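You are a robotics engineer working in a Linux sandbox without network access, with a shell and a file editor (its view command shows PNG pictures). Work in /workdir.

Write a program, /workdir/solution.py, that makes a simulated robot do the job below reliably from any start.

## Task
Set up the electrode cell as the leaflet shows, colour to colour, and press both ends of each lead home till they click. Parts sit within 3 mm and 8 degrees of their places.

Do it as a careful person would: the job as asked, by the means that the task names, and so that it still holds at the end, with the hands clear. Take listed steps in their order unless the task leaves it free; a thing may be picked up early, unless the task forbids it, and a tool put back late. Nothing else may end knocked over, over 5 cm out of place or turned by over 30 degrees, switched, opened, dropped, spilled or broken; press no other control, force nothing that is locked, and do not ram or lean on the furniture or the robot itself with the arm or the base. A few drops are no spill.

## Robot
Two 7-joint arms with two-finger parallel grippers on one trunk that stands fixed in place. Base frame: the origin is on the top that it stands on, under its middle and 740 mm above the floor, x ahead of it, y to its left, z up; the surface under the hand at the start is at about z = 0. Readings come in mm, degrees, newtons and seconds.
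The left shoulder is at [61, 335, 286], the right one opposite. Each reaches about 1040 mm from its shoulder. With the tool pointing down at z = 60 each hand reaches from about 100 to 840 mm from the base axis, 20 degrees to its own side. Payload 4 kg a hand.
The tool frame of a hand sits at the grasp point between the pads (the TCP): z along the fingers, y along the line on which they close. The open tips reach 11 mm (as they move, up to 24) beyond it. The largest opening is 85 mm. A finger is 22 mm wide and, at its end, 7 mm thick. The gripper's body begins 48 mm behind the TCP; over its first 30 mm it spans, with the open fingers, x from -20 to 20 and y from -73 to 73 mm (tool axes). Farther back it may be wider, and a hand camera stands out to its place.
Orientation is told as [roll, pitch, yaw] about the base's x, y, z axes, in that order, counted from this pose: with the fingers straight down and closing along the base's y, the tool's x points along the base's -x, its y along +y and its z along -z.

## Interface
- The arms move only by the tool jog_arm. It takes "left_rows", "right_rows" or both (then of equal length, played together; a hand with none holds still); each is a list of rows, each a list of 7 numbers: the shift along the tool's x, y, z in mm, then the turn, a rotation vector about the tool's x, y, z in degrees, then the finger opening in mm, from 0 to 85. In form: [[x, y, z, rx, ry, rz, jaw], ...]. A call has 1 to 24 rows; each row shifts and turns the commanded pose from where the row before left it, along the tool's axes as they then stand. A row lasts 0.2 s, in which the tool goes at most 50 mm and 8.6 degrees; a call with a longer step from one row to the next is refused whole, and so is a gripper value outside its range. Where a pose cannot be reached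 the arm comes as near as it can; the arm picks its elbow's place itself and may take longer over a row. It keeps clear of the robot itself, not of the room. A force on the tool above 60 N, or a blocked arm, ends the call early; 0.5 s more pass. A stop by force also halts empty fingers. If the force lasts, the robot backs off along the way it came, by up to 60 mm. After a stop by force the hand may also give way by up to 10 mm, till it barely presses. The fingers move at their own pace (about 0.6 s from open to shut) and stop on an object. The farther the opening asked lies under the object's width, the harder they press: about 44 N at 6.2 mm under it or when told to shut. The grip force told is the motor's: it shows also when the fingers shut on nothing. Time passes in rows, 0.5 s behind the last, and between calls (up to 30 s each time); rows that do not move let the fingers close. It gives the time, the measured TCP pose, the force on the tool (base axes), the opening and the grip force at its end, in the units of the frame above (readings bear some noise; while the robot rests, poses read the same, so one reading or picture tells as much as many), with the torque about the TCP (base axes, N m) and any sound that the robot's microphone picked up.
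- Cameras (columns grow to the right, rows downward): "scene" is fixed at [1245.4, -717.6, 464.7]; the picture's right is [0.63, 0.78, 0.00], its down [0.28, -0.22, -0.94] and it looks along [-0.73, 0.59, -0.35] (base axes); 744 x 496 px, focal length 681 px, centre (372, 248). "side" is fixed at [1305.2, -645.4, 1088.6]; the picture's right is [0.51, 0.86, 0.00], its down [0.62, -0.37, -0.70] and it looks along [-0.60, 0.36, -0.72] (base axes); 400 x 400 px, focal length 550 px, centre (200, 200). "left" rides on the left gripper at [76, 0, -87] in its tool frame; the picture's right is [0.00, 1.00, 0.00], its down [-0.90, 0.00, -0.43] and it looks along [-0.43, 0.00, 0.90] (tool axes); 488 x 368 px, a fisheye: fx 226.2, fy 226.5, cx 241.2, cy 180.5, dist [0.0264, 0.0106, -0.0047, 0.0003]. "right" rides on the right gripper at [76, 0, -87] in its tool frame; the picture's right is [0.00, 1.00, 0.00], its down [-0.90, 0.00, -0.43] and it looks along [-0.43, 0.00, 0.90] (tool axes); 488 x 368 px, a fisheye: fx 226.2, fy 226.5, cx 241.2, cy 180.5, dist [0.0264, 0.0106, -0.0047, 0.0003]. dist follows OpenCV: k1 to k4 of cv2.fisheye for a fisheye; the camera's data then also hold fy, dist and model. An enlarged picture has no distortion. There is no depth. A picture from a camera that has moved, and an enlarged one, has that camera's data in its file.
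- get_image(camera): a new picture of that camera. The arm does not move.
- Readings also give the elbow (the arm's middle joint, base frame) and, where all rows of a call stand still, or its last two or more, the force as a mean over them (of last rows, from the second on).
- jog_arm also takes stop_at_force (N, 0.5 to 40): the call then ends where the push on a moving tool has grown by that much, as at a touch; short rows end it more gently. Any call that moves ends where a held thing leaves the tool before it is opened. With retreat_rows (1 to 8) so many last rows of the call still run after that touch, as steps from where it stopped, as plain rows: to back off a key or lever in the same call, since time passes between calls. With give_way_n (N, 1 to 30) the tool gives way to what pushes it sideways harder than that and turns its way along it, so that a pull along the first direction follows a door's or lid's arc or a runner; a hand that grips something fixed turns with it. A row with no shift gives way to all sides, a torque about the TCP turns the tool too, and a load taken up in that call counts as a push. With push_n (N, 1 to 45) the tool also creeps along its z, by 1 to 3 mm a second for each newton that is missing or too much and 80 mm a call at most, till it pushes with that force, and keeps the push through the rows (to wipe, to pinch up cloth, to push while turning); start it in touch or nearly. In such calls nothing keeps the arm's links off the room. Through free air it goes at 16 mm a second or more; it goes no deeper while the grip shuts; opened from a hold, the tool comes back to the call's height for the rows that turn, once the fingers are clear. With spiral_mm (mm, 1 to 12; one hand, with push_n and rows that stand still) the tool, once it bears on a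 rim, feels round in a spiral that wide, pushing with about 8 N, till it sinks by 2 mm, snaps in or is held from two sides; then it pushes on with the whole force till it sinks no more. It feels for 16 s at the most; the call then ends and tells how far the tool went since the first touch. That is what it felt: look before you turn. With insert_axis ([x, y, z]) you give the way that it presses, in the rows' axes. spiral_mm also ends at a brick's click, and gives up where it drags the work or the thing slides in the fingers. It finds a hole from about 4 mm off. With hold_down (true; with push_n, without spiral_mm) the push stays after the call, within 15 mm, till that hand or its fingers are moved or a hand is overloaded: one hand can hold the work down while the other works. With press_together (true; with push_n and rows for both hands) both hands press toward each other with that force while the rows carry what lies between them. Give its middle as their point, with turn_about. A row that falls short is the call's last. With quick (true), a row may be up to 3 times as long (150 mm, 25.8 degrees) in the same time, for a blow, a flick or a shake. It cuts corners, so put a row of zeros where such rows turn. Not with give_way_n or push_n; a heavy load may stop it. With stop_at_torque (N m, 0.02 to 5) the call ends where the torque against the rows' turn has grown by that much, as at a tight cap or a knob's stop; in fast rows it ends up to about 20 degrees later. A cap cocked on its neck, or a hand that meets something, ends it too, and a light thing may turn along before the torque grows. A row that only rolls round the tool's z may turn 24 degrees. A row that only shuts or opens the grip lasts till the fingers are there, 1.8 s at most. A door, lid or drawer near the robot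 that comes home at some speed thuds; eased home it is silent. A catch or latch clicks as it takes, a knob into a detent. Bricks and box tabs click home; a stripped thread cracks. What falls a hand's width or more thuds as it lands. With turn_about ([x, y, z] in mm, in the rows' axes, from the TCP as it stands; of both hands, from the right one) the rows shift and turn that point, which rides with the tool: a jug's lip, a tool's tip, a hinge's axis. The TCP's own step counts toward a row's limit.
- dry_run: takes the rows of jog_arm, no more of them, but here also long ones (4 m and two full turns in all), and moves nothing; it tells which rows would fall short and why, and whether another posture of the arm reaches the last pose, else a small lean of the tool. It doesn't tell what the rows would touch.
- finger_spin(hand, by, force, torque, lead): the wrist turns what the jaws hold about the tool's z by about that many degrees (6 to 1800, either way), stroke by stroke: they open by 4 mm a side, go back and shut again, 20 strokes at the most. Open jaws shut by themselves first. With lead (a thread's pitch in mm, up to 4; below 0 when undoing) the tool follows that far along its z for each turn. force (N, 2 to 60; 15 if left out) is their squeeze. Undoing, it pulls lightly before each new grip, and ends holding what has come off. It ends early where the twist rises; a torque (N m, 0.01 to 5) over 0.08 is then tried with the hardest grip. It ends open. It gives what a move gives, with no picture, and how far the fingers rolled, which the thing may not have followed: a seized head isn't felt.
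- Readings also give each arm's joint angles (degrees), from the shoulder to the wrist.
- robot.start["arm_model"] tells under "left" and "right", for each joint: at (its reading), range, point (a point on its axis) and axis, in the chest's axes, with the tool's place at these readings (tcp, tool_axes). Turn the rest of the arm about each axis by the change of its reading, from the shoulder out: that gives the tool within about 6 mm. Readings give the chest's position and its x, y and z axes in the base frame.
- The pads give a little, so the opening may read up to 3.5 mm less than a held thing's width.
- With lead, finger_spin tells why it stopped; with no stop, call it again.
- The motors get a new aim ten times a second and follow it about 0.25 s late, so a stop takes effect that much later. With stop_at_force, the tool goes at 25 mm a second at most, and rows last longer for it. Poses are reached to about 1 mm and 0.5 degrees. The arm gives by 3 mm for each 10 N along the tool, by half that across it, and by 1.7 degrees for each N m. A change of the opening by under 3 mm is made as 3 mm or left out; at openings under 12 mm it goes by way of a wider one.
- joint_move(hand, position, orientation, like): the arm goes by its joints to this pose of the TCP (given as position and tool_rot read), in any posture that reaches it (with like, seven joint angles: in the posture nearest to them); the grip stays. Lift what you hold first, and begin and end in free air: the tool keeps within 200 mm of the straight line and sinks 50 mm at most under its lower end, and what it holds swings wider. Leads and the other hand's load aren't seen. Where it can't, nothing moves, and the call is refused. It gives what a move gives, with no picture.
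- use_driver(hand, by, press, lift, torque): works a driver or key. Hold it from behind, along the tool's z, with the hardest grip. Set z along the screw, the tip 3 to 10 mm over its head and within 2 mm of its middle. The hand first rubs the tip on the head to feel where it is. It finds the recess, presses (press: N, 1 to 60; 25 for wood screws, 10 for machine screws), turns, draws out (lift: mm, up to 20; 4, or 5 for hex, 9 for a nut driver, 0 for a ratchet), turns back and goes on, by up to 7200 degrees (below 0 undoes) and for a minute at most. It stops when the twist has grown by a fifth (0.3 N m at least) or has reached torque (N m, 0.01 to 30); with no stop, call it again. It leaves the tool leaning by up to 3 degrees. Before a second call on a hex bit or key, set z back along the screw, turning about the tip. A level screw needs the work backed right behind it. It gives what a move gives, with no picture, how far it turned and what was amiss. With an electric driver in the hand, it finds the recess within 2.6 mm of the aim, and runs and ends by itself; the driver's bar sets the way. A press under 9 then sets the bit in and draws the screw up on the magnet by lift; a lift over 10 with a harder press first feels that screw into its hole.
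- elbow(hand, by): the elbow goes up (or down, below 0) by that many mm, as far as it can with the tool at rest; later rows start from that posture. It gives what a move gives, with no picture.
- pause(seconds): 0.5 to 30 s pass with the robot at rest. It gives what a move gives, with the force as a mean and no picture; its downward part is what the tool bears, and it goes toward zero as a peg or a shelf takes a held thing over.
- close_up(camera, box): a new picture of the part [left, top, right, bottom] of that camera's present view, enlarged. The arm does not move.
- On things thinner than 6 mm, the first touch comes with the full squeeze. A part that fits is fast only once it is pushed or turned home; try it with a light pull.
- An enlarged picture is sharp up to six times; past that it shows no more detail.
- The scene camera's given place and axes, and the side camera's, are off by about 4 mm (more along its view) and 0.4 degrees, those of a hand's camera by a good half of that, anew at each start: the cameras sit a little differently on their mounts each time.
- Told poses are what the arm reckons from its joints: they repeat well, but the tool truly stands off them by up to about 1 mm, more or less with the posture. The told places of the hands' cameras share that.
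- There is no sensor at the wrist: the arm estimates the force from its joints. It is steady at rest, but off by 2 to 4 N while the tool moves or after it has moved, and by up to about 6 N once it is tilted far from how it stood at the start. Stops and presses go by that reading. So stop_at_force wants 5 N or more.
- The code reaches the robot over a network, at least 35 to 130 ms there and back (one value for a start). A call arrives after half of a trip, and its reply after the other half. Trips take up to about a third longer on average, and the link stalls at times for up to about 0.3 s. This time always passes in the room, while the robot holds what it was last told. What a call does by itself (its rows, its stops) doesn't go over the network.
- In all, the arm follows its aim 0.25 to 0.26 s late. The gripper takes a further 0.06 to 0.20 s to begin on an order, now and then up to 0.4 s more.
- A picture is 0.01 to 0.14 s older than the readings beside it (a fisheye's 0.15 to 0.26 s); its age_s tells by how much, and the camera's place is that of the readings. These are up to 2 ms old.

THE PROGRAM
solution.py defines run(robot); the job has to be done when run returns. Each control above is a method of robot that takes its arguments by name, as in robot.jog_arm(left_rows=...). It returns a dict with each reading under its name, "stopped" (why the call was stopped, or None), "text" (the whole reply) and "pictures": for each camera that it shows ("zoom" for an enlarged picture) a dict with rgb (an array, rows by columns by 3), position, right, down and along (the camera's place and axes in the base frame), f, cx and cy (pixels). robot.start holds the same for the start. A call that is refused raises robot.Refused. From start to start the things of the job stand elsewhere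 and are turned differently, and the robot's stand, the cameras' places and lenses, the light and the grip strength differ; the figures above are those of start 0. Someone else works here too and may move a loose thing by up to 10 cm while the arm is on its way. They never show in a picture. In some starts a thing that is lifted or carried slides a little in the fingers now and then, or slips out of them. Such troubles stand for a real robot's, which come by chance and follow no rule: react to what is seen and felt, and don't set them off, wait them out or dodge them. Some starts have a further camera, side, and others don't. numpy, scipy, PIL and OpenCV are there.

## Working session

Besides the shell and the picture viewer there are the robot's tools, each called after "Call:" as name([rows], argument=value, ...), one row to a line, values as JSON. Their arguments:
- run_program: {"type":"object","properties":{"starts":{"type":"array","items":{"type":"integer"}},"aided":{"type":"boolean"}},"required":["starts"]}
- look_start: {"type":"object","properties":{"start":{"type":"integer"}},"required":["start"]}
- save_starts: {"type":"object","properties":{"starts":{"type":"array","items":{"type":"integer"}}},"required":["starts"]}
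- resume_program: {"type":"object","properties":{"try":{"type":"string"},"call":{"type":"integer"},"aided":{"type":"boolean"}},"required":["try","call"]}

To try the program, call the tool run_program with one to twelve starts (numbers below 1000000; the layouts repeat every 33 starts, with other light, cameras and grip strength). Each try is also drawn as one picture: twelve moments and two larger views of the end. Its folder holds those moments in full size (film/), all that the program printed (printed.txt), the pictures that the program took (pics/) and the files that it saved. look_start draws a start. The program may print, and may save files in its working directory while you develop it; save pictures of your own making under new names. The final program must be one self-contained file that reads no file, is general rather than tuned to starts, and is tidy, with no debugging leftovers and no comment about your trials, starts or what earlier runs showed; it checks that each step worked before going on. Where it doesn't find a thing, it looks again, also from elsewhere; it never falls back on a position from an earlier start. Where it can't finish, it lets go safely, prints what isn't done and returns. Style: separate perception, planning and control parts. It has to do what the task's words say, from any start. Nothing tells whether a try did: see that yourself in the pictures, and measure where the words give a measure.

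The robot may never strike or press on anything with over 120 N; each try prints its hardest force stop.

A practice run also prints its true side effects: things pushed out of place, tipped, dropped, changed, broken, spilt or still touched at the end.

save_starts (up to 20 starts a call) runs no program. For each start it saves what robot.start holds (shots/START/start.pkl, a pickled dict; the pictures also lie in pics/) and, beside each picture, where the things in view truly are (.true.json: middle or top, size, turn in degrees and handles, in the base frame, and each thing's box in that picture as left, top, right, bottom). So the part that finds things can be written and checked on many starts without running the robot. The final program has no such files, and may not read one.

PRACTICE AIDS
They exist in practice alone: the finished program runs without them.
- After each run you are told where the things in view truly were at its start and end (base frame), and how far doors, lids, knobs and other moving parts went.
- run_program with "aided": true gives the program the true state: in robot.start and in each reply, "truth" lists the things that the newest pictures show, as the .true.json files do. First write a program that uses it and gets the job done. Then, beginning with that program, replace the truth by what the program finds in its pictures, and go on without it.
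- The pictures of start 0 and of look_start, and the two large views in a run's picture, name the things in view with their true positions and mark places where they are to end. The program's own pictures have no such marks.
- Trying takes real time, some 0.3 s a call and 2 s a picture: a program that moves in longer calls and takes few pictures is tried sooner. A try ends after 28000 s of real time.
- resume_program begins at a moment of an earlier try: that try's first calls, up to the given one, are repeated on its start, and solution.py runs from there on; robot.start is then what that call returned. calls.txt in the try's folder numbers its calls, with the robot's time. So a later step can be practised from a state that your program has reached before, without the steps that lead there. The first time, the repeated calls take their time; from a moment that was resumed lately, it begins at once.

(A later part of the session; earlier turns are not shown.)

```bash
cd /workdir && wc -l src/*.py && cat src/i_job.py
```

```text
   204 src/a_geometry.py
   290 src/b_view.py
   377 src/c_things.py
   241 src/d_motion.py
   465 src/e_plan.py
   203 src/f_hand.py
   342 src/g_observer.py
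   343 src/h_worker.py
   198 src/i_job.py
  2663 total


# ======================================================================================
# The job
# ======================================================================================

class Job:
    ATTEMPTS = 10

    def __init__(self, robot):
        link = Link(robot)
        open_side = np.sign(robot.start["pictures"]["scene"]["position"][1])
        self.hand, other_hand = (Hand(link, name) for name in ("left", "right")[::int(open_side)])
        self.scene = Scene(open_side)
        self.observer = Observer(self.hand, self.scene)
        self.helper = Helper(other_hand, self.hand, self.scene)
        self.worker = Worker(self.hand, self.helper, self.scene, self.observer)

    def prepare(self):
        """Take the other arm out of the way and get to know the table."""
        scene, observer = self.scene, self.observer
        for hand in (self.helper.hand, self.hand):
            hand.go(hand.arm.raised(hand.aim, 380))
        self.helper.park()
        self.helper.hand.cast = self.hand.link.colour_cast(self.helper.hand.name)
        tiles = observer.survey()
        scene.note("leaflet", find_leaflet(tiles, scene.open_side)[0])
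        observer.sketch(["potentiostat", "holder", "lid", "glass", "magnet", *PLUGS, *CONNECTORS], tiles)
        observer.locate("potentiostat")
        observer.calibrate()
        observer.locate("potentiostat")
        observer.align_scene_camera()
        observer.locate("holder")

    def rearrange(self, name, direct, toll):
        """Move a part to a handier spot, if that saves more than the toll on the direct cost; tells whether it was moved."""
        scene, arm = self.scene, self.hand.arm
        if toll < 6 and scene.is_overlaid(name):
            overturn = plan_overturn(arm, scene, name)
            if overturn.cost < 18:
                self.worker.fetch(name, overturn)
                return True
        if direct <= 5 + toll:
            return False
        poses, onward = handy_poses(arm, scene, name)
        fetch = plan_fetch(arm, scene, name, poses, onward)
        least, ideal = min(direct, fetch.cost + toll), max(onward.min(initial=20), 4) + toll
        if sort_of(name) in TAILS and least > ideal + 4:
            hoist = plan_hoist(arm, scene, name, self.observer.inspect_cord(name))
            if hoist.cost + ideal < least:
                self.worker.hoist(name, hoist)
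                return True
        if least < direct:
            self.worker.fetch(name, fetch)
        return least < direct

    def shake_out(self, colour):
        """Lift a lead whole by its plug and lay it out afresh, if that can be done."""
        scene, arm, name = self.scene, self.hand.arm, f"{colour} plug"
        try:
            self.observer.locate(name)
            plan = plan_fetch(arm, scene, name, *handy_poses(arm, scene, name))
            if plan.cost < np.inf:
                self.worker.fetch(name, plan, whole=True)
        except SETBACKS:
            self.worker.put_back(name)

    def unwedge(self):
        """A connector that is jammed on a fold of its cable springs away at a touch, unless its lead is held."""
        for _ in range(4):
            for name in CONNECTORS:
                with suppress(*SETBACKS):
                    self.observer.locate(name)
            if not self.scene.wedged:
                return
            self.shake_out(colour_of(min(self.scene.wedged)))

    def pick(self, name):
        """Take a part so that it can be put in; one that lies awkwardly is first moved."""
        scene, arm, plan = self.scene, self.hand.arm, Plan()
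        for toll in (2, 4, 6, np.inf):
            if name == "glass":
                self.observer.locate_glass()
            elif name not in [f"{colour} electrode" for colour in scene.racked]:
                self.observer.locate(name)
            if name == "magnet" and not is_upright(scene.poses[name]):
                self.worker.drag(*plan_topple(arm, scene))
                continue
            plan = Plan() if name in scene.doubtful and toll < np.inf else plan_install(arm, scene, name)
            if not self.rearrange(name, plan.cost, toll):
                break
            plan = Plan()
        if plan.cost == np.inf:
            raise Beyond(f"the hand can't get at the {name}")
        self.worker.take(name, plan)
        return plan

    def put_in(self, name, plan):
        """Put the held part in, at the third go if need be, each time in another way; tells whether it clicked."""
        try:
            for _ in range(2):
                with suppress(Trouble):
                    return self.worker.insert(name, plan)
                self.worker.check_grip(name)
                plan = self.worker.replan(name)
            return self.worker.insert(name, plan)
        finally:
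            if name in CONNECTORS:
                self.helper.park()

    def centre_magnet(self):
        scene = self.scene
        for _ in range(10):
            if is_upright(scene.poses["magnet"]) and gap(scene.poses["magnet"], scene.seat("magnet"))[0] < 1.9:
                return
            self.worker.drag(*plan_nudge(self.hand.arm, scene))
            if not self.observer.check("magnet"):
                break
        raise Trouble("the magnet doesn't get to the middle of the glass")

    def attempt(self, name, again):
        """One try at bringing a part to its seat. After a failed one, things may be elsewhere: even in their seats."""
        scene, observer, sort, clicked = self.scene, self.observer, sort_of(name), False
        if sort == "plug":
            observer.find_sockets()
        elif again and name == "glass":
            observer.locate("potentiostat")
        elif again and sort == "electrode" and scene.racked:
            observer.locate("holder")
        if not (again and observer.check(name)):
            plan = self.pick(name)
            if sort == "connector" and other_end(name) not in scene.seated:
                self.worker.lay_out(name, plan)
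            clicked = self.put_in(name, plan)
            if not observer.check(name):
                raise Trouble(f"the {name} isn't in its seat")
        if sort in TAILS and (not clicked or scene.is_proud(name)):
            if not (self.worker.press_home(name) and observer.check(name)):
                raise Trouble(f"the {name} doesn't click")
        if name == "magnet":
            self.centre_magnet()
        scene.seated.add(name)
        scene.misses.clear()

    def install(self, names, urgency=lambda name: 0, failures=0):
        """Bring parts to their seats, the most urgent first, trying again after each trouble."""
        failures = dict.fromkeys(names, failures)
        while failures:
            name = min(failures, key=lambda one: (failures[one] // 2, -urgency(one)))
            try:
                self.attempt(name, failures[name] > 0)
                del failures[name]
            except SETBACKS as setback:
                self.worker.put_back(name)
                failures[name] += 1
                if failures[name] == self.ATTEMPTS:
                    raise
                if isinstance(setback, Beyond) and name in CONNECTORS and other_end(name) not in self.scene.seated:
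                    self.shake_out(colour_of(name))

    def plug_urgency(self, name):
        """First come plugs that lie where the other cables will hang; else these lie best if the nearest to the cell is first."""
        x, y, _ = origin(invert(self.scene.poses["potentiostat"]) @ self.scene.poses.get(name, pose()))
        return 1000 + y if x > -150 and y > -160 and name in self.scene.poses else -SOCKETS[colour_of(name)]

    def do(self):
        scene = self.scene
        self.prepare()
        for name in SEATS:
            if sort_of(name) not in TAILS:
                self.install([name])
        self.unwedge()
        self.install(CONNECTORS)
        self.observer.sketch(PLUGS, self.observer.survey())
        self.install(PLUGS, self.plug_urgency)
        for name in CONNECTORS + PLUGS:
            if not self.observer.check(name) or scene.is_proud(name):
                scene.seated.remove(name)
                self.install([name], failures=1)

    def undone(self):
        return [name for name in SEATS if name not in self.scene.seated]

    def withdraw(self):
        """Take both hands well clear."""
        with suppress(Trouble):
            self.observer.stand_over(np.array([350, 200 * self.scene.open_side, 0.0]), 520, (90, 75, 60), spare=340)


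def run(robot):
    job = Job(robot)
    try:
        job.do()
    except SETBACKS as setback:
        print(f"Given up: {setback}.")
    job.withdraw()
    if job.undone():
        print("Not done:", ", ".join(job.undone()))
```

```bash
cd /workdir && cat src/e_plan.py
```

```text
class Handling(NamedTuple):
    """How a kind of part is gripped, by its round body, and put in."""
    width: float
    body: tuple                         # the stretch of its axis that the pads may hold
    bite: float                         # how much of that they should
    steepest: float                     # how far the fingers may lean from that axis as it goes in
    gape: float                         # the opening to come with, the one to hold with and the one to let go with
    hold: float
    leave: float
    lift: float                         # how far it is lifted clear
    entry: float                        # how far it goes into its seat
    mouth: float                        # how far the seat's mouth lies behind the seated part's origin


HOVER = 60.0                            # the hand takes a last look from so far before a grasp
STANDOFF = 16.0                         # and with the part so far before its seat's mouth
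STRADDLE = 40.0                         # the opening with one finger inside the glass and one outside
TOPPLE = 14.0                           # how far the top of a magnet on its rim is dragged to tip it over
DANGLE = 400.0                          # how far a lead reaches down from the end that is held
DROOP = {"connector": 32 * X, "plug": 38 * Z}         # where it hangs then, in that end's frame
CORD_GAPE = 16.0                        # the opening to come to a cable with
HANDLING = {
    "glass": Handling(56, (25, 60), 22, 45, 72, 52, 66, 15, 11, 11),
    "magnet": Handling(19, (0, 11), 6.5, 0, 29, 14, 21, 15, 45, 45),
    "lid": Handling(60, (8, 22), 12, 30, 76, 55, 70, 15, 10, 8),
    "electrode": Handling(12, (-14, 14), 17, 105, 22, 6, 18, 48, 44, -14),
    "connector": Handling(15, (-10.5, 10.5), 13, 105, 22, 5, 21, 25, 10, -15),
    "plug": Handling(12, (-7, 14), 19, 105, 20, 3, 18, 25, 14, -14),
}


def centred(name, held):
    """How a round part lies in the tool frame once the pads have closed on its sides or its ends."""
    along = axis(held, 2)
    flat = unit(along * (Y if abs(along[1]) > 0.75 else X + Z))
    place = middle(name, held) if name != "lid" else origin(held)
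    R = turn(unit(np.cross(along, flat)), angle(along, flat))
    return pose(place * [1, 0, 1], R) @ shifted(held, -place)


def load_spheres(name, held):
    """Spheres round a part that lies so in the tool frame."""
    rows = []
    for T, half, _ in placed(held, KINDS[name].solids):
        radius = min(half)
        spans = [np.linspace(radius - h, h - radius, int(np.ceil((h - radius) / radius * 1.5)) + 1) for h in half]
        rows += [(*centre, radius) for centre in carry(T, block(*spans))]
    return np.array(rows)


def covered(G, stations, tip):
    """Which of these places on a part's axis the pads cover."""
    line = carry(invert(G), stations[:, None] * Z)
    return (abs(line[..., 0]) < 10.5) & (line[..., 2] < tip - 1.5) & (line[..., 2] > tip - 30)


def grasps(name, T, least=0.45):
    """Tool poses on a part, in its own frame, and how poor a hold each gives."""
    how, upright = HANDLING[sort_of(name)], is_upright(T)
    low, high = how.body
    if upright:
        rolls, stations = np.arange(0, 180, 15), high - np.array([0.5, 0.75][:1 + (name != "magnet")]) * how.bite
    else:                                                 # close level with the table
        rolls, stations = np.degrees(np.arctan2(T[2, 1], T[2, 0])) + np.array([0, -10, 10]), np.arange(low - 6, high + 7, 2)
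    roll, tilt, station, flip = grid(rolls, np.arange(-150, 151, 15), stations, [0, 180])
    keep = abs(tilt) <= (45 if upright else 150)
    roll, tilt, station, flip = roll[keep], tilt[keep], station[keep], flip[keep]
    G = spin(X, 180 * (T[2, 2] < -0.7)) @ pose(station[:, None] * Z, turn(Z, roll) @ turn(Y, tilt) @ DOWN @ turn(Z, flip))
    tools, tip = T @ G, tip_reach(how.width)
    down = -tools[:, 2, 2]
    corner = 11 * abs(tools[:, 2, 0]) + (how.gape / 2 + 7) * abs(tools[:, 2, 1])
    floor = T[2, 3] - (how.width / 2 if not upright else {"electrode": 100, "connector": 10.5}.get(sort_of(name), 0))
    depth = np.minimum(np.interp(abs(tilt), [0, 90], [how.bite / 2, 7]),
                       (tools[:, 2, 3] - corner - floor - 2) / np.maximum(down, 0.05))
    G = G @ pose((depth - tip)[:, None] * Z)
    held = 0.5 * covered(G, np.arange(low + 0.25, high, 0.5), tip).sum(1)
    weight = 12 if sort_of(name) in TAILS and least > 0.3 else 4        # what is to click needs a firm hold
    cost = weight * (1 - np.minimum(held / (0.88 * how.bite - 0.5), 1)) + (1 - down) + 5 * abs(tools[:, 2, 1])
    keep = (held >= least * how.bite) & (down > 0.45)
    G, cost = G[keep], cost[keep]
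    own = Obstacles(KINDS[name].solids[1:], -np.inf)
    cost += squeeze(np.minimum(*(own.room(G, hand_spheres(w)) for w in (how.gape, how.width))) + 0.5) / 2
    return G[np.isfinite(cost)], cost[np.isfinite(cost)]


def squeeze(room):
    """The cost of having so little room."""
    return np.where(room > 0.3, 4 * np.exp(-np.maximum(room, 0) / 2.5), np.inf)


def backed(tools, distance):
    return tools @ pose(-distance * Z)


def cheapest(cost, likeness=None):
    """The indices of the finite costs, lowest first; of those that are alike, only the lowest."""
    order = np.argsort(cost)[:np.isfinite(cost).sum()]
    if likeness is None or not len(order):
        return order
    return order[np.sort(np.unique(np.round(likeness[order]), axis=0, return_index=True)[1])]


def manner(name, G):
    """What tells grasps apart as a part goes in: their roll doesn't, unless the part's own does."""
    return np.c_[G[:, 2, 0] * 10, G[:, 2, 2] * 10, G[:, 2, 3] / 2, G[:, 0, :2] * 10 * (name == "lid"),
                 G[:, 0, :3] * (sort_of(name) == "connector")]


def reach_costs(arm, world, tools, gape):
    """Postures and costs to come to these tool poses with open fingers, and to lift from them."""
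    postures, cost = arm.best_postures(np.stack([backed(tools, HOVER), tools, shifted(tools, 50 * Z)], 1), world)
    live = np.isfinite(cost)
    cost[live] += 2 * squeeze(np.min([world.room(backed(tools[live], d), hand_spheres(gape)) for d in (0, 20, HOVER)], 0))
    return postures, cost


def shunned(scene, tools):
    """The cost of trying again much like what went wrong."""
    return sum(5 * np.exp(-(distance / 30) ** 2 - (degrees / 20) ** 2)
               for distance, degrees in (gap(miss, tools) for miss in scene.misses))


def tangle(tools, gape, strands):
    """The cost of the cables and ends that would get under the open fingers, or between them and be snagged."""
    cost = np.zeros(len(tools))
    for places, snag, touch in strands:
        local, radii = carry(invert(tools), places[:, :3]), places[:, 3]
        behind = tip_reach(gape) + 1 + radii - local[..., 2]
        x, y = abs(local[..., 0]) - radii, abs(local[..., 1]) - radii - gape / 2
        within = (behind > 0) & (x < np.interp(behind, [36, 46], [12, 22]))
        between, under = within & (y < 0), within & (y > -2 * radii) & (y < np.interp(behind, [0, 8, 38, 48], [8, 14, 15, 36]))
        flat, thick = places[:, 2] < 4.5, radii > 3.6
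        cost += np.maximum(between * np.where(flat, min(0.3 * snag, 5), snag),
                           under * np.where(thick, 12, np.where(flat, touch, max(3, snag / 6, touch)))).max(-1, initial=0)
    return cost


def pick_costs(arm, scene, name, tools, gape):
    """Postures and costs to take a part from where it is with the hand at these poses."""
    world = scene.obstacles([name], -5)
    postures, cost = reach_costs(arm, world, tools, gape)
    live = np.isfinite(cost)
    lifted = np.min([world.room(shifted(tools[live], height * Z), hand_spheres(gape - 6)) for height in (18, 36, 54)], 0)
    cost[live] += squeeze(lifted + 1) + shunned(scene, tools[live]) + tangle(tools[live], gape, scene.strands(name))
    return postures, cost


def is_overhung(scene, name):
    """Whether a loose end of a lead would catch on something as it is lifted."""
    if sort_of(name) not in TAILS:
        return False
    spheres = load_spheres(name, scene.poses[name])
    return scene.obstacles([name], -5).clearance(spheres[:, :3] + np.arange(15, 70, 8)[:, None, None] * Z, spheres[:, 3]).min() < -1


def seat_costs(arm, scene, name, G, goals):
    """Postures and costs to put a part, gripped so, into each of the goals."""
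    host, how = SEATS[name][0], HANDLING[sort_of(name)]
    world = scene.obstacles([name, host if host != "potentiostat" else "glass"], -5)
    tools = goals @ G
    before = shifted(tools, axis(goals[0], 2) * (how.entry + STANDOFF))
    postures, cost = arm.best_postures(np.stack([before, tools, backed(tools, 40)], 1), world)
    if angle(axis(G, 2), -Z) > how.steepest + 1:
        cost += np.inf
    live = np.isfinite(cost)
    if live.any():
        closed, open_ = hand_spheres(how.width), hand_spheres(how.leave)
        cost[live] += squeeze(np.min([world.room(before[live], closed), world.room(tools[live], closed),
                                      *(world.room(backed(tools[live], d), open_) for d in (0, 15, 40))], 0))
        cost[live] += shunned(scene, tools[live]) + 4 * np.exp(-np.maximum(scene.stubs().room(tools[live], closed), 0) / 4)
    return postures, cost


def seat_options(scene, name):
    """The poses that a part may take in its seat, and their costs."""
    sort, seat = sort_of(name), scene.seat(name)
    goals = seat @ spin(Z, np.arange(0, 360, 360 if sort == "lid" else 5 if sort == "connector" else 10))
    cost = np.zeros(len(goals))
    if sort == "magnet":                                  # the fingers don't reach the glass's floor
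        goals = shifted(goals, 14 * Z)
    if sort == "connector":                               # its cable should run clear of the others, toward its plug
        cable = carry(goals, TAILS[sort] + np.arange(-7, 33, 4)[:, None] * X)
        for other in (other for other in CONNECTORS if other != name):
            weight, width = (5, 12) if other in scene.seated else (14, 18)
            hindrance = weight * np.exp(-(norm((cable - origin(scene.seat(other)))[..., :2]).min(1) / width) ** 2)
            cost += hindrance - hindrance.min()
        plug_at = origin(scene.seat(name.replace("connector", "plug")) @ pose(150 * Z))
        cost += (angle(axis(goals, 0), (plug_at - origin(seat)) * [1, 1, 0]) / 130) ** 2
    return goals, cost


class Plan(NamedTuple):
    cost: float = np.inf                # infinity if there is no way
    grasp: np.ndarray = None            # the tool in the part's frame
    gape: float = 0.0
    pick_posture: np.ndarray = None
    goal: np.ndarray = None             # the part's pose
    place_posture: np.ndarray = None


def plan_seat(arm, scene, name, grasp, posture):
    """The best way for a part that is gripped so to go into its seat, from about this posture."""
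    goals, goal_costs = seat_options(scene, name)
    postures, cost = seat_costs(arm, scene, name, grasp, goals)
    cost += goal_costs + 0.5 * abs(postures - posture).max(1)
    return Plan(cost.min(), grasp, HANDLING[sort_of(name)].gape, posture, goals[cost.argmin()], postures[cost.argmin()])


def plan_install(arm, scene, name):
    """The best way to take a part from where it is to its seat."""
    T, best = scene.poses[name], Plan()
    G, hold_costs = grasps(name, T)
    if not len(G) or is_overhung(scene, name):
        return best
    picks, costs = pick_costs(arm, scene, name, T @ G, HANDLING[sort_of(name)].gape)
    costs += hold_costs
    for i in cheapest(costs, manner(name, G)):
        if costs[i] + 0.5 < best.cost:
            plan = plan_seat(arm, scene, name, G[i], picks[i])
            best = min(best, plan._replace(cost=plan.cost + costs[i]), key=lambda one: one.cost)
    return best


def free_spots(scene, name):
    """Places on the table before the potentiostat to put a part down on, and the cost of how hemmed in they are."""
    x, y = grid(np.arange(-190, 171, 60), [-140, -180, -215])
    places, world = carry(scene.poses["potentiostat"], np.c_[x, y, 0 * x]) * [1, 1, 0], scene.tethered(name, 0, [name])
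    places = places[norm(places - world.leash[0]) < world.leash[1]]
    room = Obstacles(world.solids, -np.inf).distance(places + 8 * Z) - KINDS[name].size
    cost = 2 * np.exp(-room / 25) + (name not in PLUGS) * np.exp((abs(places[:, 1]) - TABLE[1][1] + 90) / 30)
    for colour in LEADS:
        ends = [origin(scene.poses[end]) * [1, 1, 0] for end in ends_of(colour) if end in scene.poses and end != name]
        if ends:
            cost += 4 * np.exp(-norm(places[:, None] - np.linspace(ends[0], ends[-1], 20)).min(1) / 35)
        if colour != colour_of(name) and colour in scene.cables:
            cost += 4 * np.exp(-norm(places[:, None] - scene.cables[colour][:, :3]).min(1, initial=np.inf) / 25)
    cost += sum(3 * np.exp(-(norm(places - origin(T)) / 50) ** 2) for part, T in scene.laid if part == name)
    return places[room > 10], cost[room > 10]


def handy_poses(arm, scene, name):
    """Poses on the free spots, and the costs of taking a part from them to its seat. Once the end of a lead
    is let go, its cable may roll it level and turn it a little."""
    T, how, world = scene.poses[name], HANDLING[sort_of(name)], scene.obstacles([name], -5)
    places, crowding = free_spots(scene, name)
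    if not is_upright(T):
        height, R = how.width / 2, frame(axis(T, 2) * [1, 1, 0], axis(T, 0))
    elif sort_of(name) in TAILS:
        height, R = how.width / 2, frame(X, Z)
    else:
        height, R = T[2, 3] - scene.ground(name), T[:3, :3]
    level = frame(R[:, 2], R[:, 0] * [1, 1, 0]) if abs(R[2, 0]) < 0.7 else R
    spots, yaws = places[:, None] + height * Z, turn(Z, np.arange(0, 360, 30))
    poses, settled = (pose(spots, yaws @ attitude).reshape(-1, 4, 4) for attitude in (R, level))
    goals, goal_costs = seat_options(scene, name)
    G, hold_costs = grasps(name, pose(height * Z, level))
    kinds = cheapest(np.where(angle(axis(G, 2), -Z) > how.steepest + 1, np.inf, hold_costs), manner(name, G))[:60]
    rest = np.array([hold_costs[i] + (seat_costs(arm, scene, name, G[i], goals)[1] + goal_costs).min() for i in kinds])
    cost = np.full(len(poses), np.inf)
    for i in cheapest(rest)[:4 * bool(len(poses))]:
        cost = np.minimum(cost, rest[i] + reach_costs(arm, world, settled @ G[kinds[i]], how.gape)[1])
    cost = cost.reshape(-1, len(yaws))
    cost = 0.5 * cost + 0.25 * sum(np.minimum(np.roll(cost, side, 1), cost + 6) for side in (-1, 1))
    again = sum(2 * np.exp(-(angle(axis(poses, 2), axis(T, 2)) / 30) ** 2) for part, T in scene.laid if part == name)
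    return poses, (cost + crowding[:, None]).ravel() + again


def plan_fetch(arm, scene, name, poses, onward):
    """The best way to put a part down in one of the handy poses. For that any hold will do, also one by its
    ends or a skew one, in which the closing fingers turn it. The cost is that of going on from there,
    or that of the grip if it is greater."""
    T, how, world = scene.poses[name], HANDLING[sort_of(name)], scene.obstacles([name], -5)
    G, hold_costs = grasps(name, T, 0.2)
    if not len(G) or not np.isfinite(onward).any() or is_overhung(scene, name):
        return Plan()
    poses, onward = poses[np.isfinite(onward)], onward[np.isfinite(onward)]
    distance, degrees = gap(T, poses)
    stations = np.arange(-30.0, 30)
    pads = covered(G, stations + np.mean(how.body) * (name == "glass"), tip_reach(how.width))
    off_middle = abs(pads @ stations) / np.maximum(pads.sum(1), 1)
    holds = [(0, 0)] if is_upright(T) else [(0, skew) for skew in (0, -15, 15, -30, 30, -45, 45)]
    holds += [(90, skew) for skew in (0, -15, 15, -30, 30) if len(holds) > 1 and sort_of(name) == "connector"]
    best, lowest = Plan(), np.inf
    for across, skew in holds:
        K, gape = spin(T[2, :3], across + skew), how.gape + across / 12 + 32 * np.sin(np.radians(abs(skew)))
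        picks, costs = pick_costs(arm, scene, name, T @ K @ G, gape)
        costs += hold_costs + (skew / 22) ** 2 + across / 90 + (off_middle / 2) ** 2 * bool(across or skew)
        costs += squeeze(np.minimum(Obstacles(KINDS[name].solids, -np.inf).room(K @ G, hand_spheres(gape)) + 2,
                                    Obstacles(KINDS[name].solids[1:], -np.inf).room(K @ G, hand_spheres(gape - 7)) + 2))
        grips = spin(T[2, :3], across) @ G
        for i in cheapest(costs, np.c_[G[:, :3, 2] * 10, G[:, :3, 0]])[:60 if name in CONNECTORS and is_upright(T) else 3]:
            if costs[i] + onward.min() < lowest:
                postures, cost = reach_costs(arm, world, poses @ grips[i], gape)
                cost += costs[i] + onward + distance / 250 + degrees / 90 + 0.5 * abs(postures - picks[i]).max(1)
                if cost.min() < lowest:
                    j, lowest = cost.argmin(), cost.min()
                    best = Plan(max(onward[j], costs[i] - 2), K @ G[i], gape, picks[i], poses[j], postures[j])
    return best


def plan_overturn(arm, scene, name):
    """The best way to take a connector by its ends and to roll it over, tail upward, so that it drops onto its cable."""
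    T, world, best = scene.poses[name], scene.obstacles([name], -5), Plan()
    hinge = unit(axis(T, 2) * [1, 1, 0]) * -np.sign(T[2, 1])
    tail, gape = np.cross(Z, hinge), HANDLING["connector"].gape + 8
    slope, flip = grid([28, 36, 44], [0, 180])
    R = turn(hinge, slope) @ frame(-tail, Z) @ turn(Z, flip)
    tools = backed(pose(origin(T) - 4 * tail + (11 * abs(R[:, 2, :1]) - 4) * Z, R), tip_reach(21))
    picks, costs = pick_costs(arm, scene, name, tools, gape)
    spots, crowding = free_spots(scene, name)
    spot, yaw, roll = grid(range(len(spots)), np.arange(0, 360, 30), [105, 120, 135])
    spots, crowding = spots[spot.astype(int)], crowding[spot.astype(int)]
    goals = pose(spots + 22 * Z, turn(Z, yaw) @ turn(hinge, roll) @ T[:3, :3])
    plug = origin(scene.poses.get(other_end(name), pose(origin(T) - 200 * tail)))
    crowding += (135 - roll) / 10 + (angle(turn(Z, yaw) @ tail, (plug - spots) * [1, 1, 0]) / 45) ** 2
    for i in cheapest(costs)[:4 * bool(len(goals))]:
        postures, cost = reach_costs(arm, world, goals @ invert(T) @ tools[i], gape)
        cost += costs[i] + crowding + 0.5 * abs(postures - picks[i]).max(1)
        if cost.min() < best.cost:
            best = Plan(cost.min(), invert(T) @ tools[i], gape, picks[i], goals[cost.argmin()], postures[cost.argmin()])
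    return best


class Hoist(NamedTuple):
    """A way to move an end of a lead by its cable."""
    cost: float = np.inf
    tool: np.ndarray = None             # the pose to grip the cable at
    pick_posture: np.ndarray = None
    hang: float = 0.0                   # how far the end dangles below the fingers
    touchdown: np.ndarray = None        # the pose at which it meets the table again
    release: np.ndarray = None          # and the one at which it lies there
    place_posture: np.ndarray = None


def plan_hoist(arm, scene, name, cord):
    """The best way to lift an end that the fingers can't get at, and to lay it out on a free spot."""
    world, tip = scene.obstacles([name], -5), tip_reach(CORD_GAPE)
    sure = np.flatnonzero((cord.lengths > 10) & (cord.errors < 4))
    which, tilt, bearing, roll = grid(sure, [0, 20, 40], np.arange(0, 360, 45), np.arange(0, 360, 22.5))
    which, R = which.astype(int), turn(Z, bearing) @ turn(Y, tilt) @ DOWN @ turn(Z, roll)
    askew = abs(cord.directions[which, None] @ R)[:, 0]
    corner = 11 * abs(R[:, 2, 0]) + (CORD_GAPE / 2 + 7) * abs(R[:, 2, 1])
    depth = np.minimum(8.0, (cord.places[which, 2] + 1.5 - corner) / -R[:, 2, 2])
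    keep = (askew[:, 1] < 0.4) & (askew[:, 2] < 0.8) & (depth > 1.5) & ((tilt > 0) | (bearing == 0))
    which, tools = which[keep], backed(pose(cord.places[which], R), (tip - depth)[:, None])[keep]
    spots, crowding = free_spots(scene, name)
    if not len(tools) or not len(spots):
        return Hoist()
    own = scene.cables[colour_of(name)]
    strands = [(own[own[:, 3] > 3.6], 14, 1), *scene.strands(name)[2:]]
    picks, costs = reach_costs(arm, world, tools, CORD_GAPE)
    costs += (3 * askew[keep, 1] + (8 - depth[keep]) / 4 + (cord.lengths / 30 + cord.errors / 3)[which]
              + shunned(scene, tools) + tangle(tools, CORD_GAPE, strands)
              + squeeze(np.min([world.room(shifted(tools, height * Z), hand_spheres(0)) for height in (20, 40, 60)], 0)))
    spot, yaw = grid(range(len(spots)), np.arange(0, 360, 45))
    crowding += 3 * np.exp(-norm(spots - origin(scene.poses[name])) / 60)
    spots, crowding = spots[spot.astype(int)], crowding[spot.astype(int)]
    toward_cell, best = unit((origin(scene.seat("glass")) - spots) * [1, 0.2, 0]), Hoist()
    for i in cheapest(costs, which[:, None] // 3)[:4]:
        length, R = cord.lengths[which[i]], turn(Z, yaw) @ tools[i, :3, :3]
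        hang = length + 2 * KINDS[name].size
        touchdown = pose(spots + (hang + tip) * Z, R)
        release = pose(spots + (hang - KINDS[name].size) * toward_cell + (tip + 14) * Z, R)
        world = scene.tethered(name, length, [name])
        postures, cost = arm.best_postures(np.stack([touchdown, release, backed(release, 50)], 1), world)
        cost += (costs[i] + crowding + abs(postures - picks[i]).max(1) + angle(heading(yaw), X) / 90
                 + squeeze(np.min([world.room(T, hand_spheres(CORD_GAPE)) for T in (touchdown, release)], 0) / 4))
        if cost.min() < best.cost:
            j = cost.argmin()
            best = Hoist(cost[j], tools[i], picks[i], hang, touchdown[j], release[j], postures[j])
    return best


def plan_layout(arm, scene, name, held, plan):
    """Ways to lift a lead by one end, from above the other, and to let the other down on a free spot: four tool poses
    and a posture each. They are near to the pose and the posture in which the held end is to be put down or in."""
    other, world = other_end(name), scene.obstacles()
    spots, crowding = free_spots(scene, other)
    x, y, _ = carry(invert(scene.poses["potentiostat"]), spots).T
    crowding += 6 * np.exp(-norm(spots - origin(plan.goal)) / 60) + abs(x + 130) / 200 + abs(y + 215) / 30
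    if not len(spots):
        return []
    spot = spots[crowding.argmin()]
    start = origin(scene.poses[other]) * [1, 1, 0] if other in scene.poses else spot
    places = np.array([start + 280 * Z, start + (DANGLE + 180) * Z, spot + (DANGLE + 180) * Z, spot + (DANGLE - 60) * Z])
    yaw, lean = grid(np.arange(0, 360, 15), [0, 25, 50])
    outward = turn(Z, np.degrees(np.arctan2(*(places - arm.shoulder).T[1::-1])))
    attitudes = outward @ (turn(Y, -lean) @ turn(Z, yaw) @ (plan.goal @ invert(held))[:3, :3])[:, None]
    wished = pose(places, attitudes) @ pose(-carry(held, DROOP[sort_of(name)]))
    tools = np.array([[arm.raised(T, 0) for T in stops] for stops in wished])
    postures, cost = arm.best_postures(tools[:, ::-1], world, 2.2)
    cost += (gap(tools, wished)[0] @ [0, 0.005, 0.01, 0.03] + lean / 25 + abs(postures - plan.place_posture).max(1)
             + squeeze(world.room(tools, hand_spheres(15)).min(1) / 4))
    if name in scene.threaded:                            # the other hand has to get under it
        cost += lean / 5 + 10 * np.maximum(0.5 - axis(tools[:, 2], 2) @ unit(X - 0.5 * scene.open_side * Y), 0)
    return [(tools[i], arm.solve(tools[i, 0], postures[i], 12)[0]) for i in cheapest(cost)[:5]]


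def plan_touch(arm, world, places):
    """The tool pose and the posture to bear down on one of these places with closed fingertips."""
    which, tilt, bearing, roll = grid(range(len(places)), [0, 15, 30], np.arange(0, 360, 45), np.arange(0, 360, 45))
    R = turn(Z, bearing) @ turn(Y, tilt) @ DOWN @ turn(Z, roll)
    corner = 11 * abs(R[:, 2, 0]) + 7 * abs(R[:, 2, 1])
    tools = backed(pose(places[which.astype(int)] + corner[:, None] * Z, R), tip_reach(0))
    postures, cost = arm.best_postures(np.stack([backed(tools, HOVER), tools], 1), world)
    cost += tilt / 30 + squeeze(np.min([world.room(backed(tools, d), hand_spheres(0)) for d in (0, HOVER)], 0) / 8)
    return [(tools[i], postures[i]) for i in cheapest(cost)[:6]]


def plan_pinch(arm, world, connector):
    """Tool poses and postures to pinch the cable that hangs out of a connector's bore."""
    bearing, tilt, flip = grid(np.arange(0, 360, 15), [90, 70], [0, 180])
    tools = backed(connector @ pose(-36 * Z, turn(Z, bearing) @ turn(Y, tilt) @ turn(Z, flip)), 8)
    postures, cost = arm.best_postures(np.stack([backed(tools, HOVER), tools], 1), world)
    cost += squeeze(np.min([world.room(backed(tools, d), hand_spheres(STRADDLE)) for d in (0, HOVER)], 0))
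    return [(tools[i], postures[i]) for i in cheapest(cost)[:6]]


def plan_press(arm, scene, name):
    """Tool poses and postures at which an end is pressed home: by a connector's top, or by the
    shoulder of a plug, with the fingers round its tail."""
    if name in CONNECTORS:
        return plan_touch(arm, scene.obstacles([name, SEATS[name][0]]), carry(scene.seat(name), 10.5 * Z)[None])
    seat, world = scene.seat(name), scene.obstacles([name])
    tools = pose(carry(seat, (14 + 11) * Z) + (tip_reach(7) - 8) * Z, frame(-Z, axis(seat, 2) * [[1], [-1]]))
    postures, cost = arm.best_postures(np.stack([backed(tools, HOVER), tools], 1), world)
    return [(tools[i], postures[i]) for i in cheapest(cost)]


def plan_topple(arm, scene):
    """How to tip over a magnet that stands on its rim: closed fingertips drag its top toward the more open side.
    Gives the opening, the tool poses at both ends of the stroke, and the posture."""
    T, world = scene.poses["magnet"], scene.obstacles(["magnet"])
    top, ways = middle("magnet", T) + 9.5 * Z, axis(T, 2) * [[1], [-1]]
    way = ways[Obstacles(world.solids, -np.inf).distance(top + 25 * ways).argmax()]
    for tool, posture in plan_touch(arm, world, top[None]):
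        return 0, tool, shifted(tool, TOPPLE * way), posture
    raise Trouble("no finger gets at the magnet")


def plan_nudge(arm, scene):
    """How to drag the magnet toward the middle of the glass, or off its rim, with one fingertip on its top while
    the other finger stays outside the wall. Gives the same as plan_topple."""
    T = scene.poses["magnet"]
    glass, magnet = origin(scene.poses["glass"]), middle("magnet", T)
    stroke = glass - magnet if is_upright(T) else np.copysign(TOPPLE, (glass - magnet) @ axis(T, 2)) * axis(T, 2)
    bearing, flip, lean, radius, share = grid(np.arange(0, 360, 15), [0, 180], [3, 8], np.arange(2, 14), [1, 0.7, 0.5, 0.3])
    spheres, half = hand_spheres(STRADDLE), share[:, None] * stroke * [0.5, 0.5, 0]
    edges = pose(glass + heading(bearing) * radius[:, None] + (15 if is_upright(T) else 23) * Z,
                 turn(Z, bearing - 90) @ turn(X, -lean) @ DOWN)         # of the fingertip, halfway along
    midway = edges @ pose([0, STRADDLE / 2, -tip_reach(STRADDLE)]) @ spin(Z, flip)
    strokes = np.stack([shifted(midway, -half), shifted(midway, half)], 1)
    beside = abs(carry(invert(shifted(edges, -half)), magnet))
    off_top = np.hypot(np.maximum(beside[:, 0] - 10, 0), beside[:, 1])
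    points = carry(strokes, spheres[0]) - glass
    wall = np.hypot(norm(points[..., :2]) - 26.5, np.maximum(points[..., 2] - 58.5, 0)) - 1.5 - spheres[1]
    world = scene.obstacles(["glass", "magnet"])
    postures, cost = arm.best_postures(strokes, world)
    cost += (squeeze(wall.min((1, 2))) + squeeze(world.room(strokes, spheres).min(1)) + 4 * (1 - share)
             + squeeze((7.5 if is_upright(T) else 4.5) - off_top))
    if cost.min() == np.inf:
        raise Trouble("no finger gets at the magnet")
    return STRADDLE, *strokes[cost.argmin()], postures[cost.argmin()]
```

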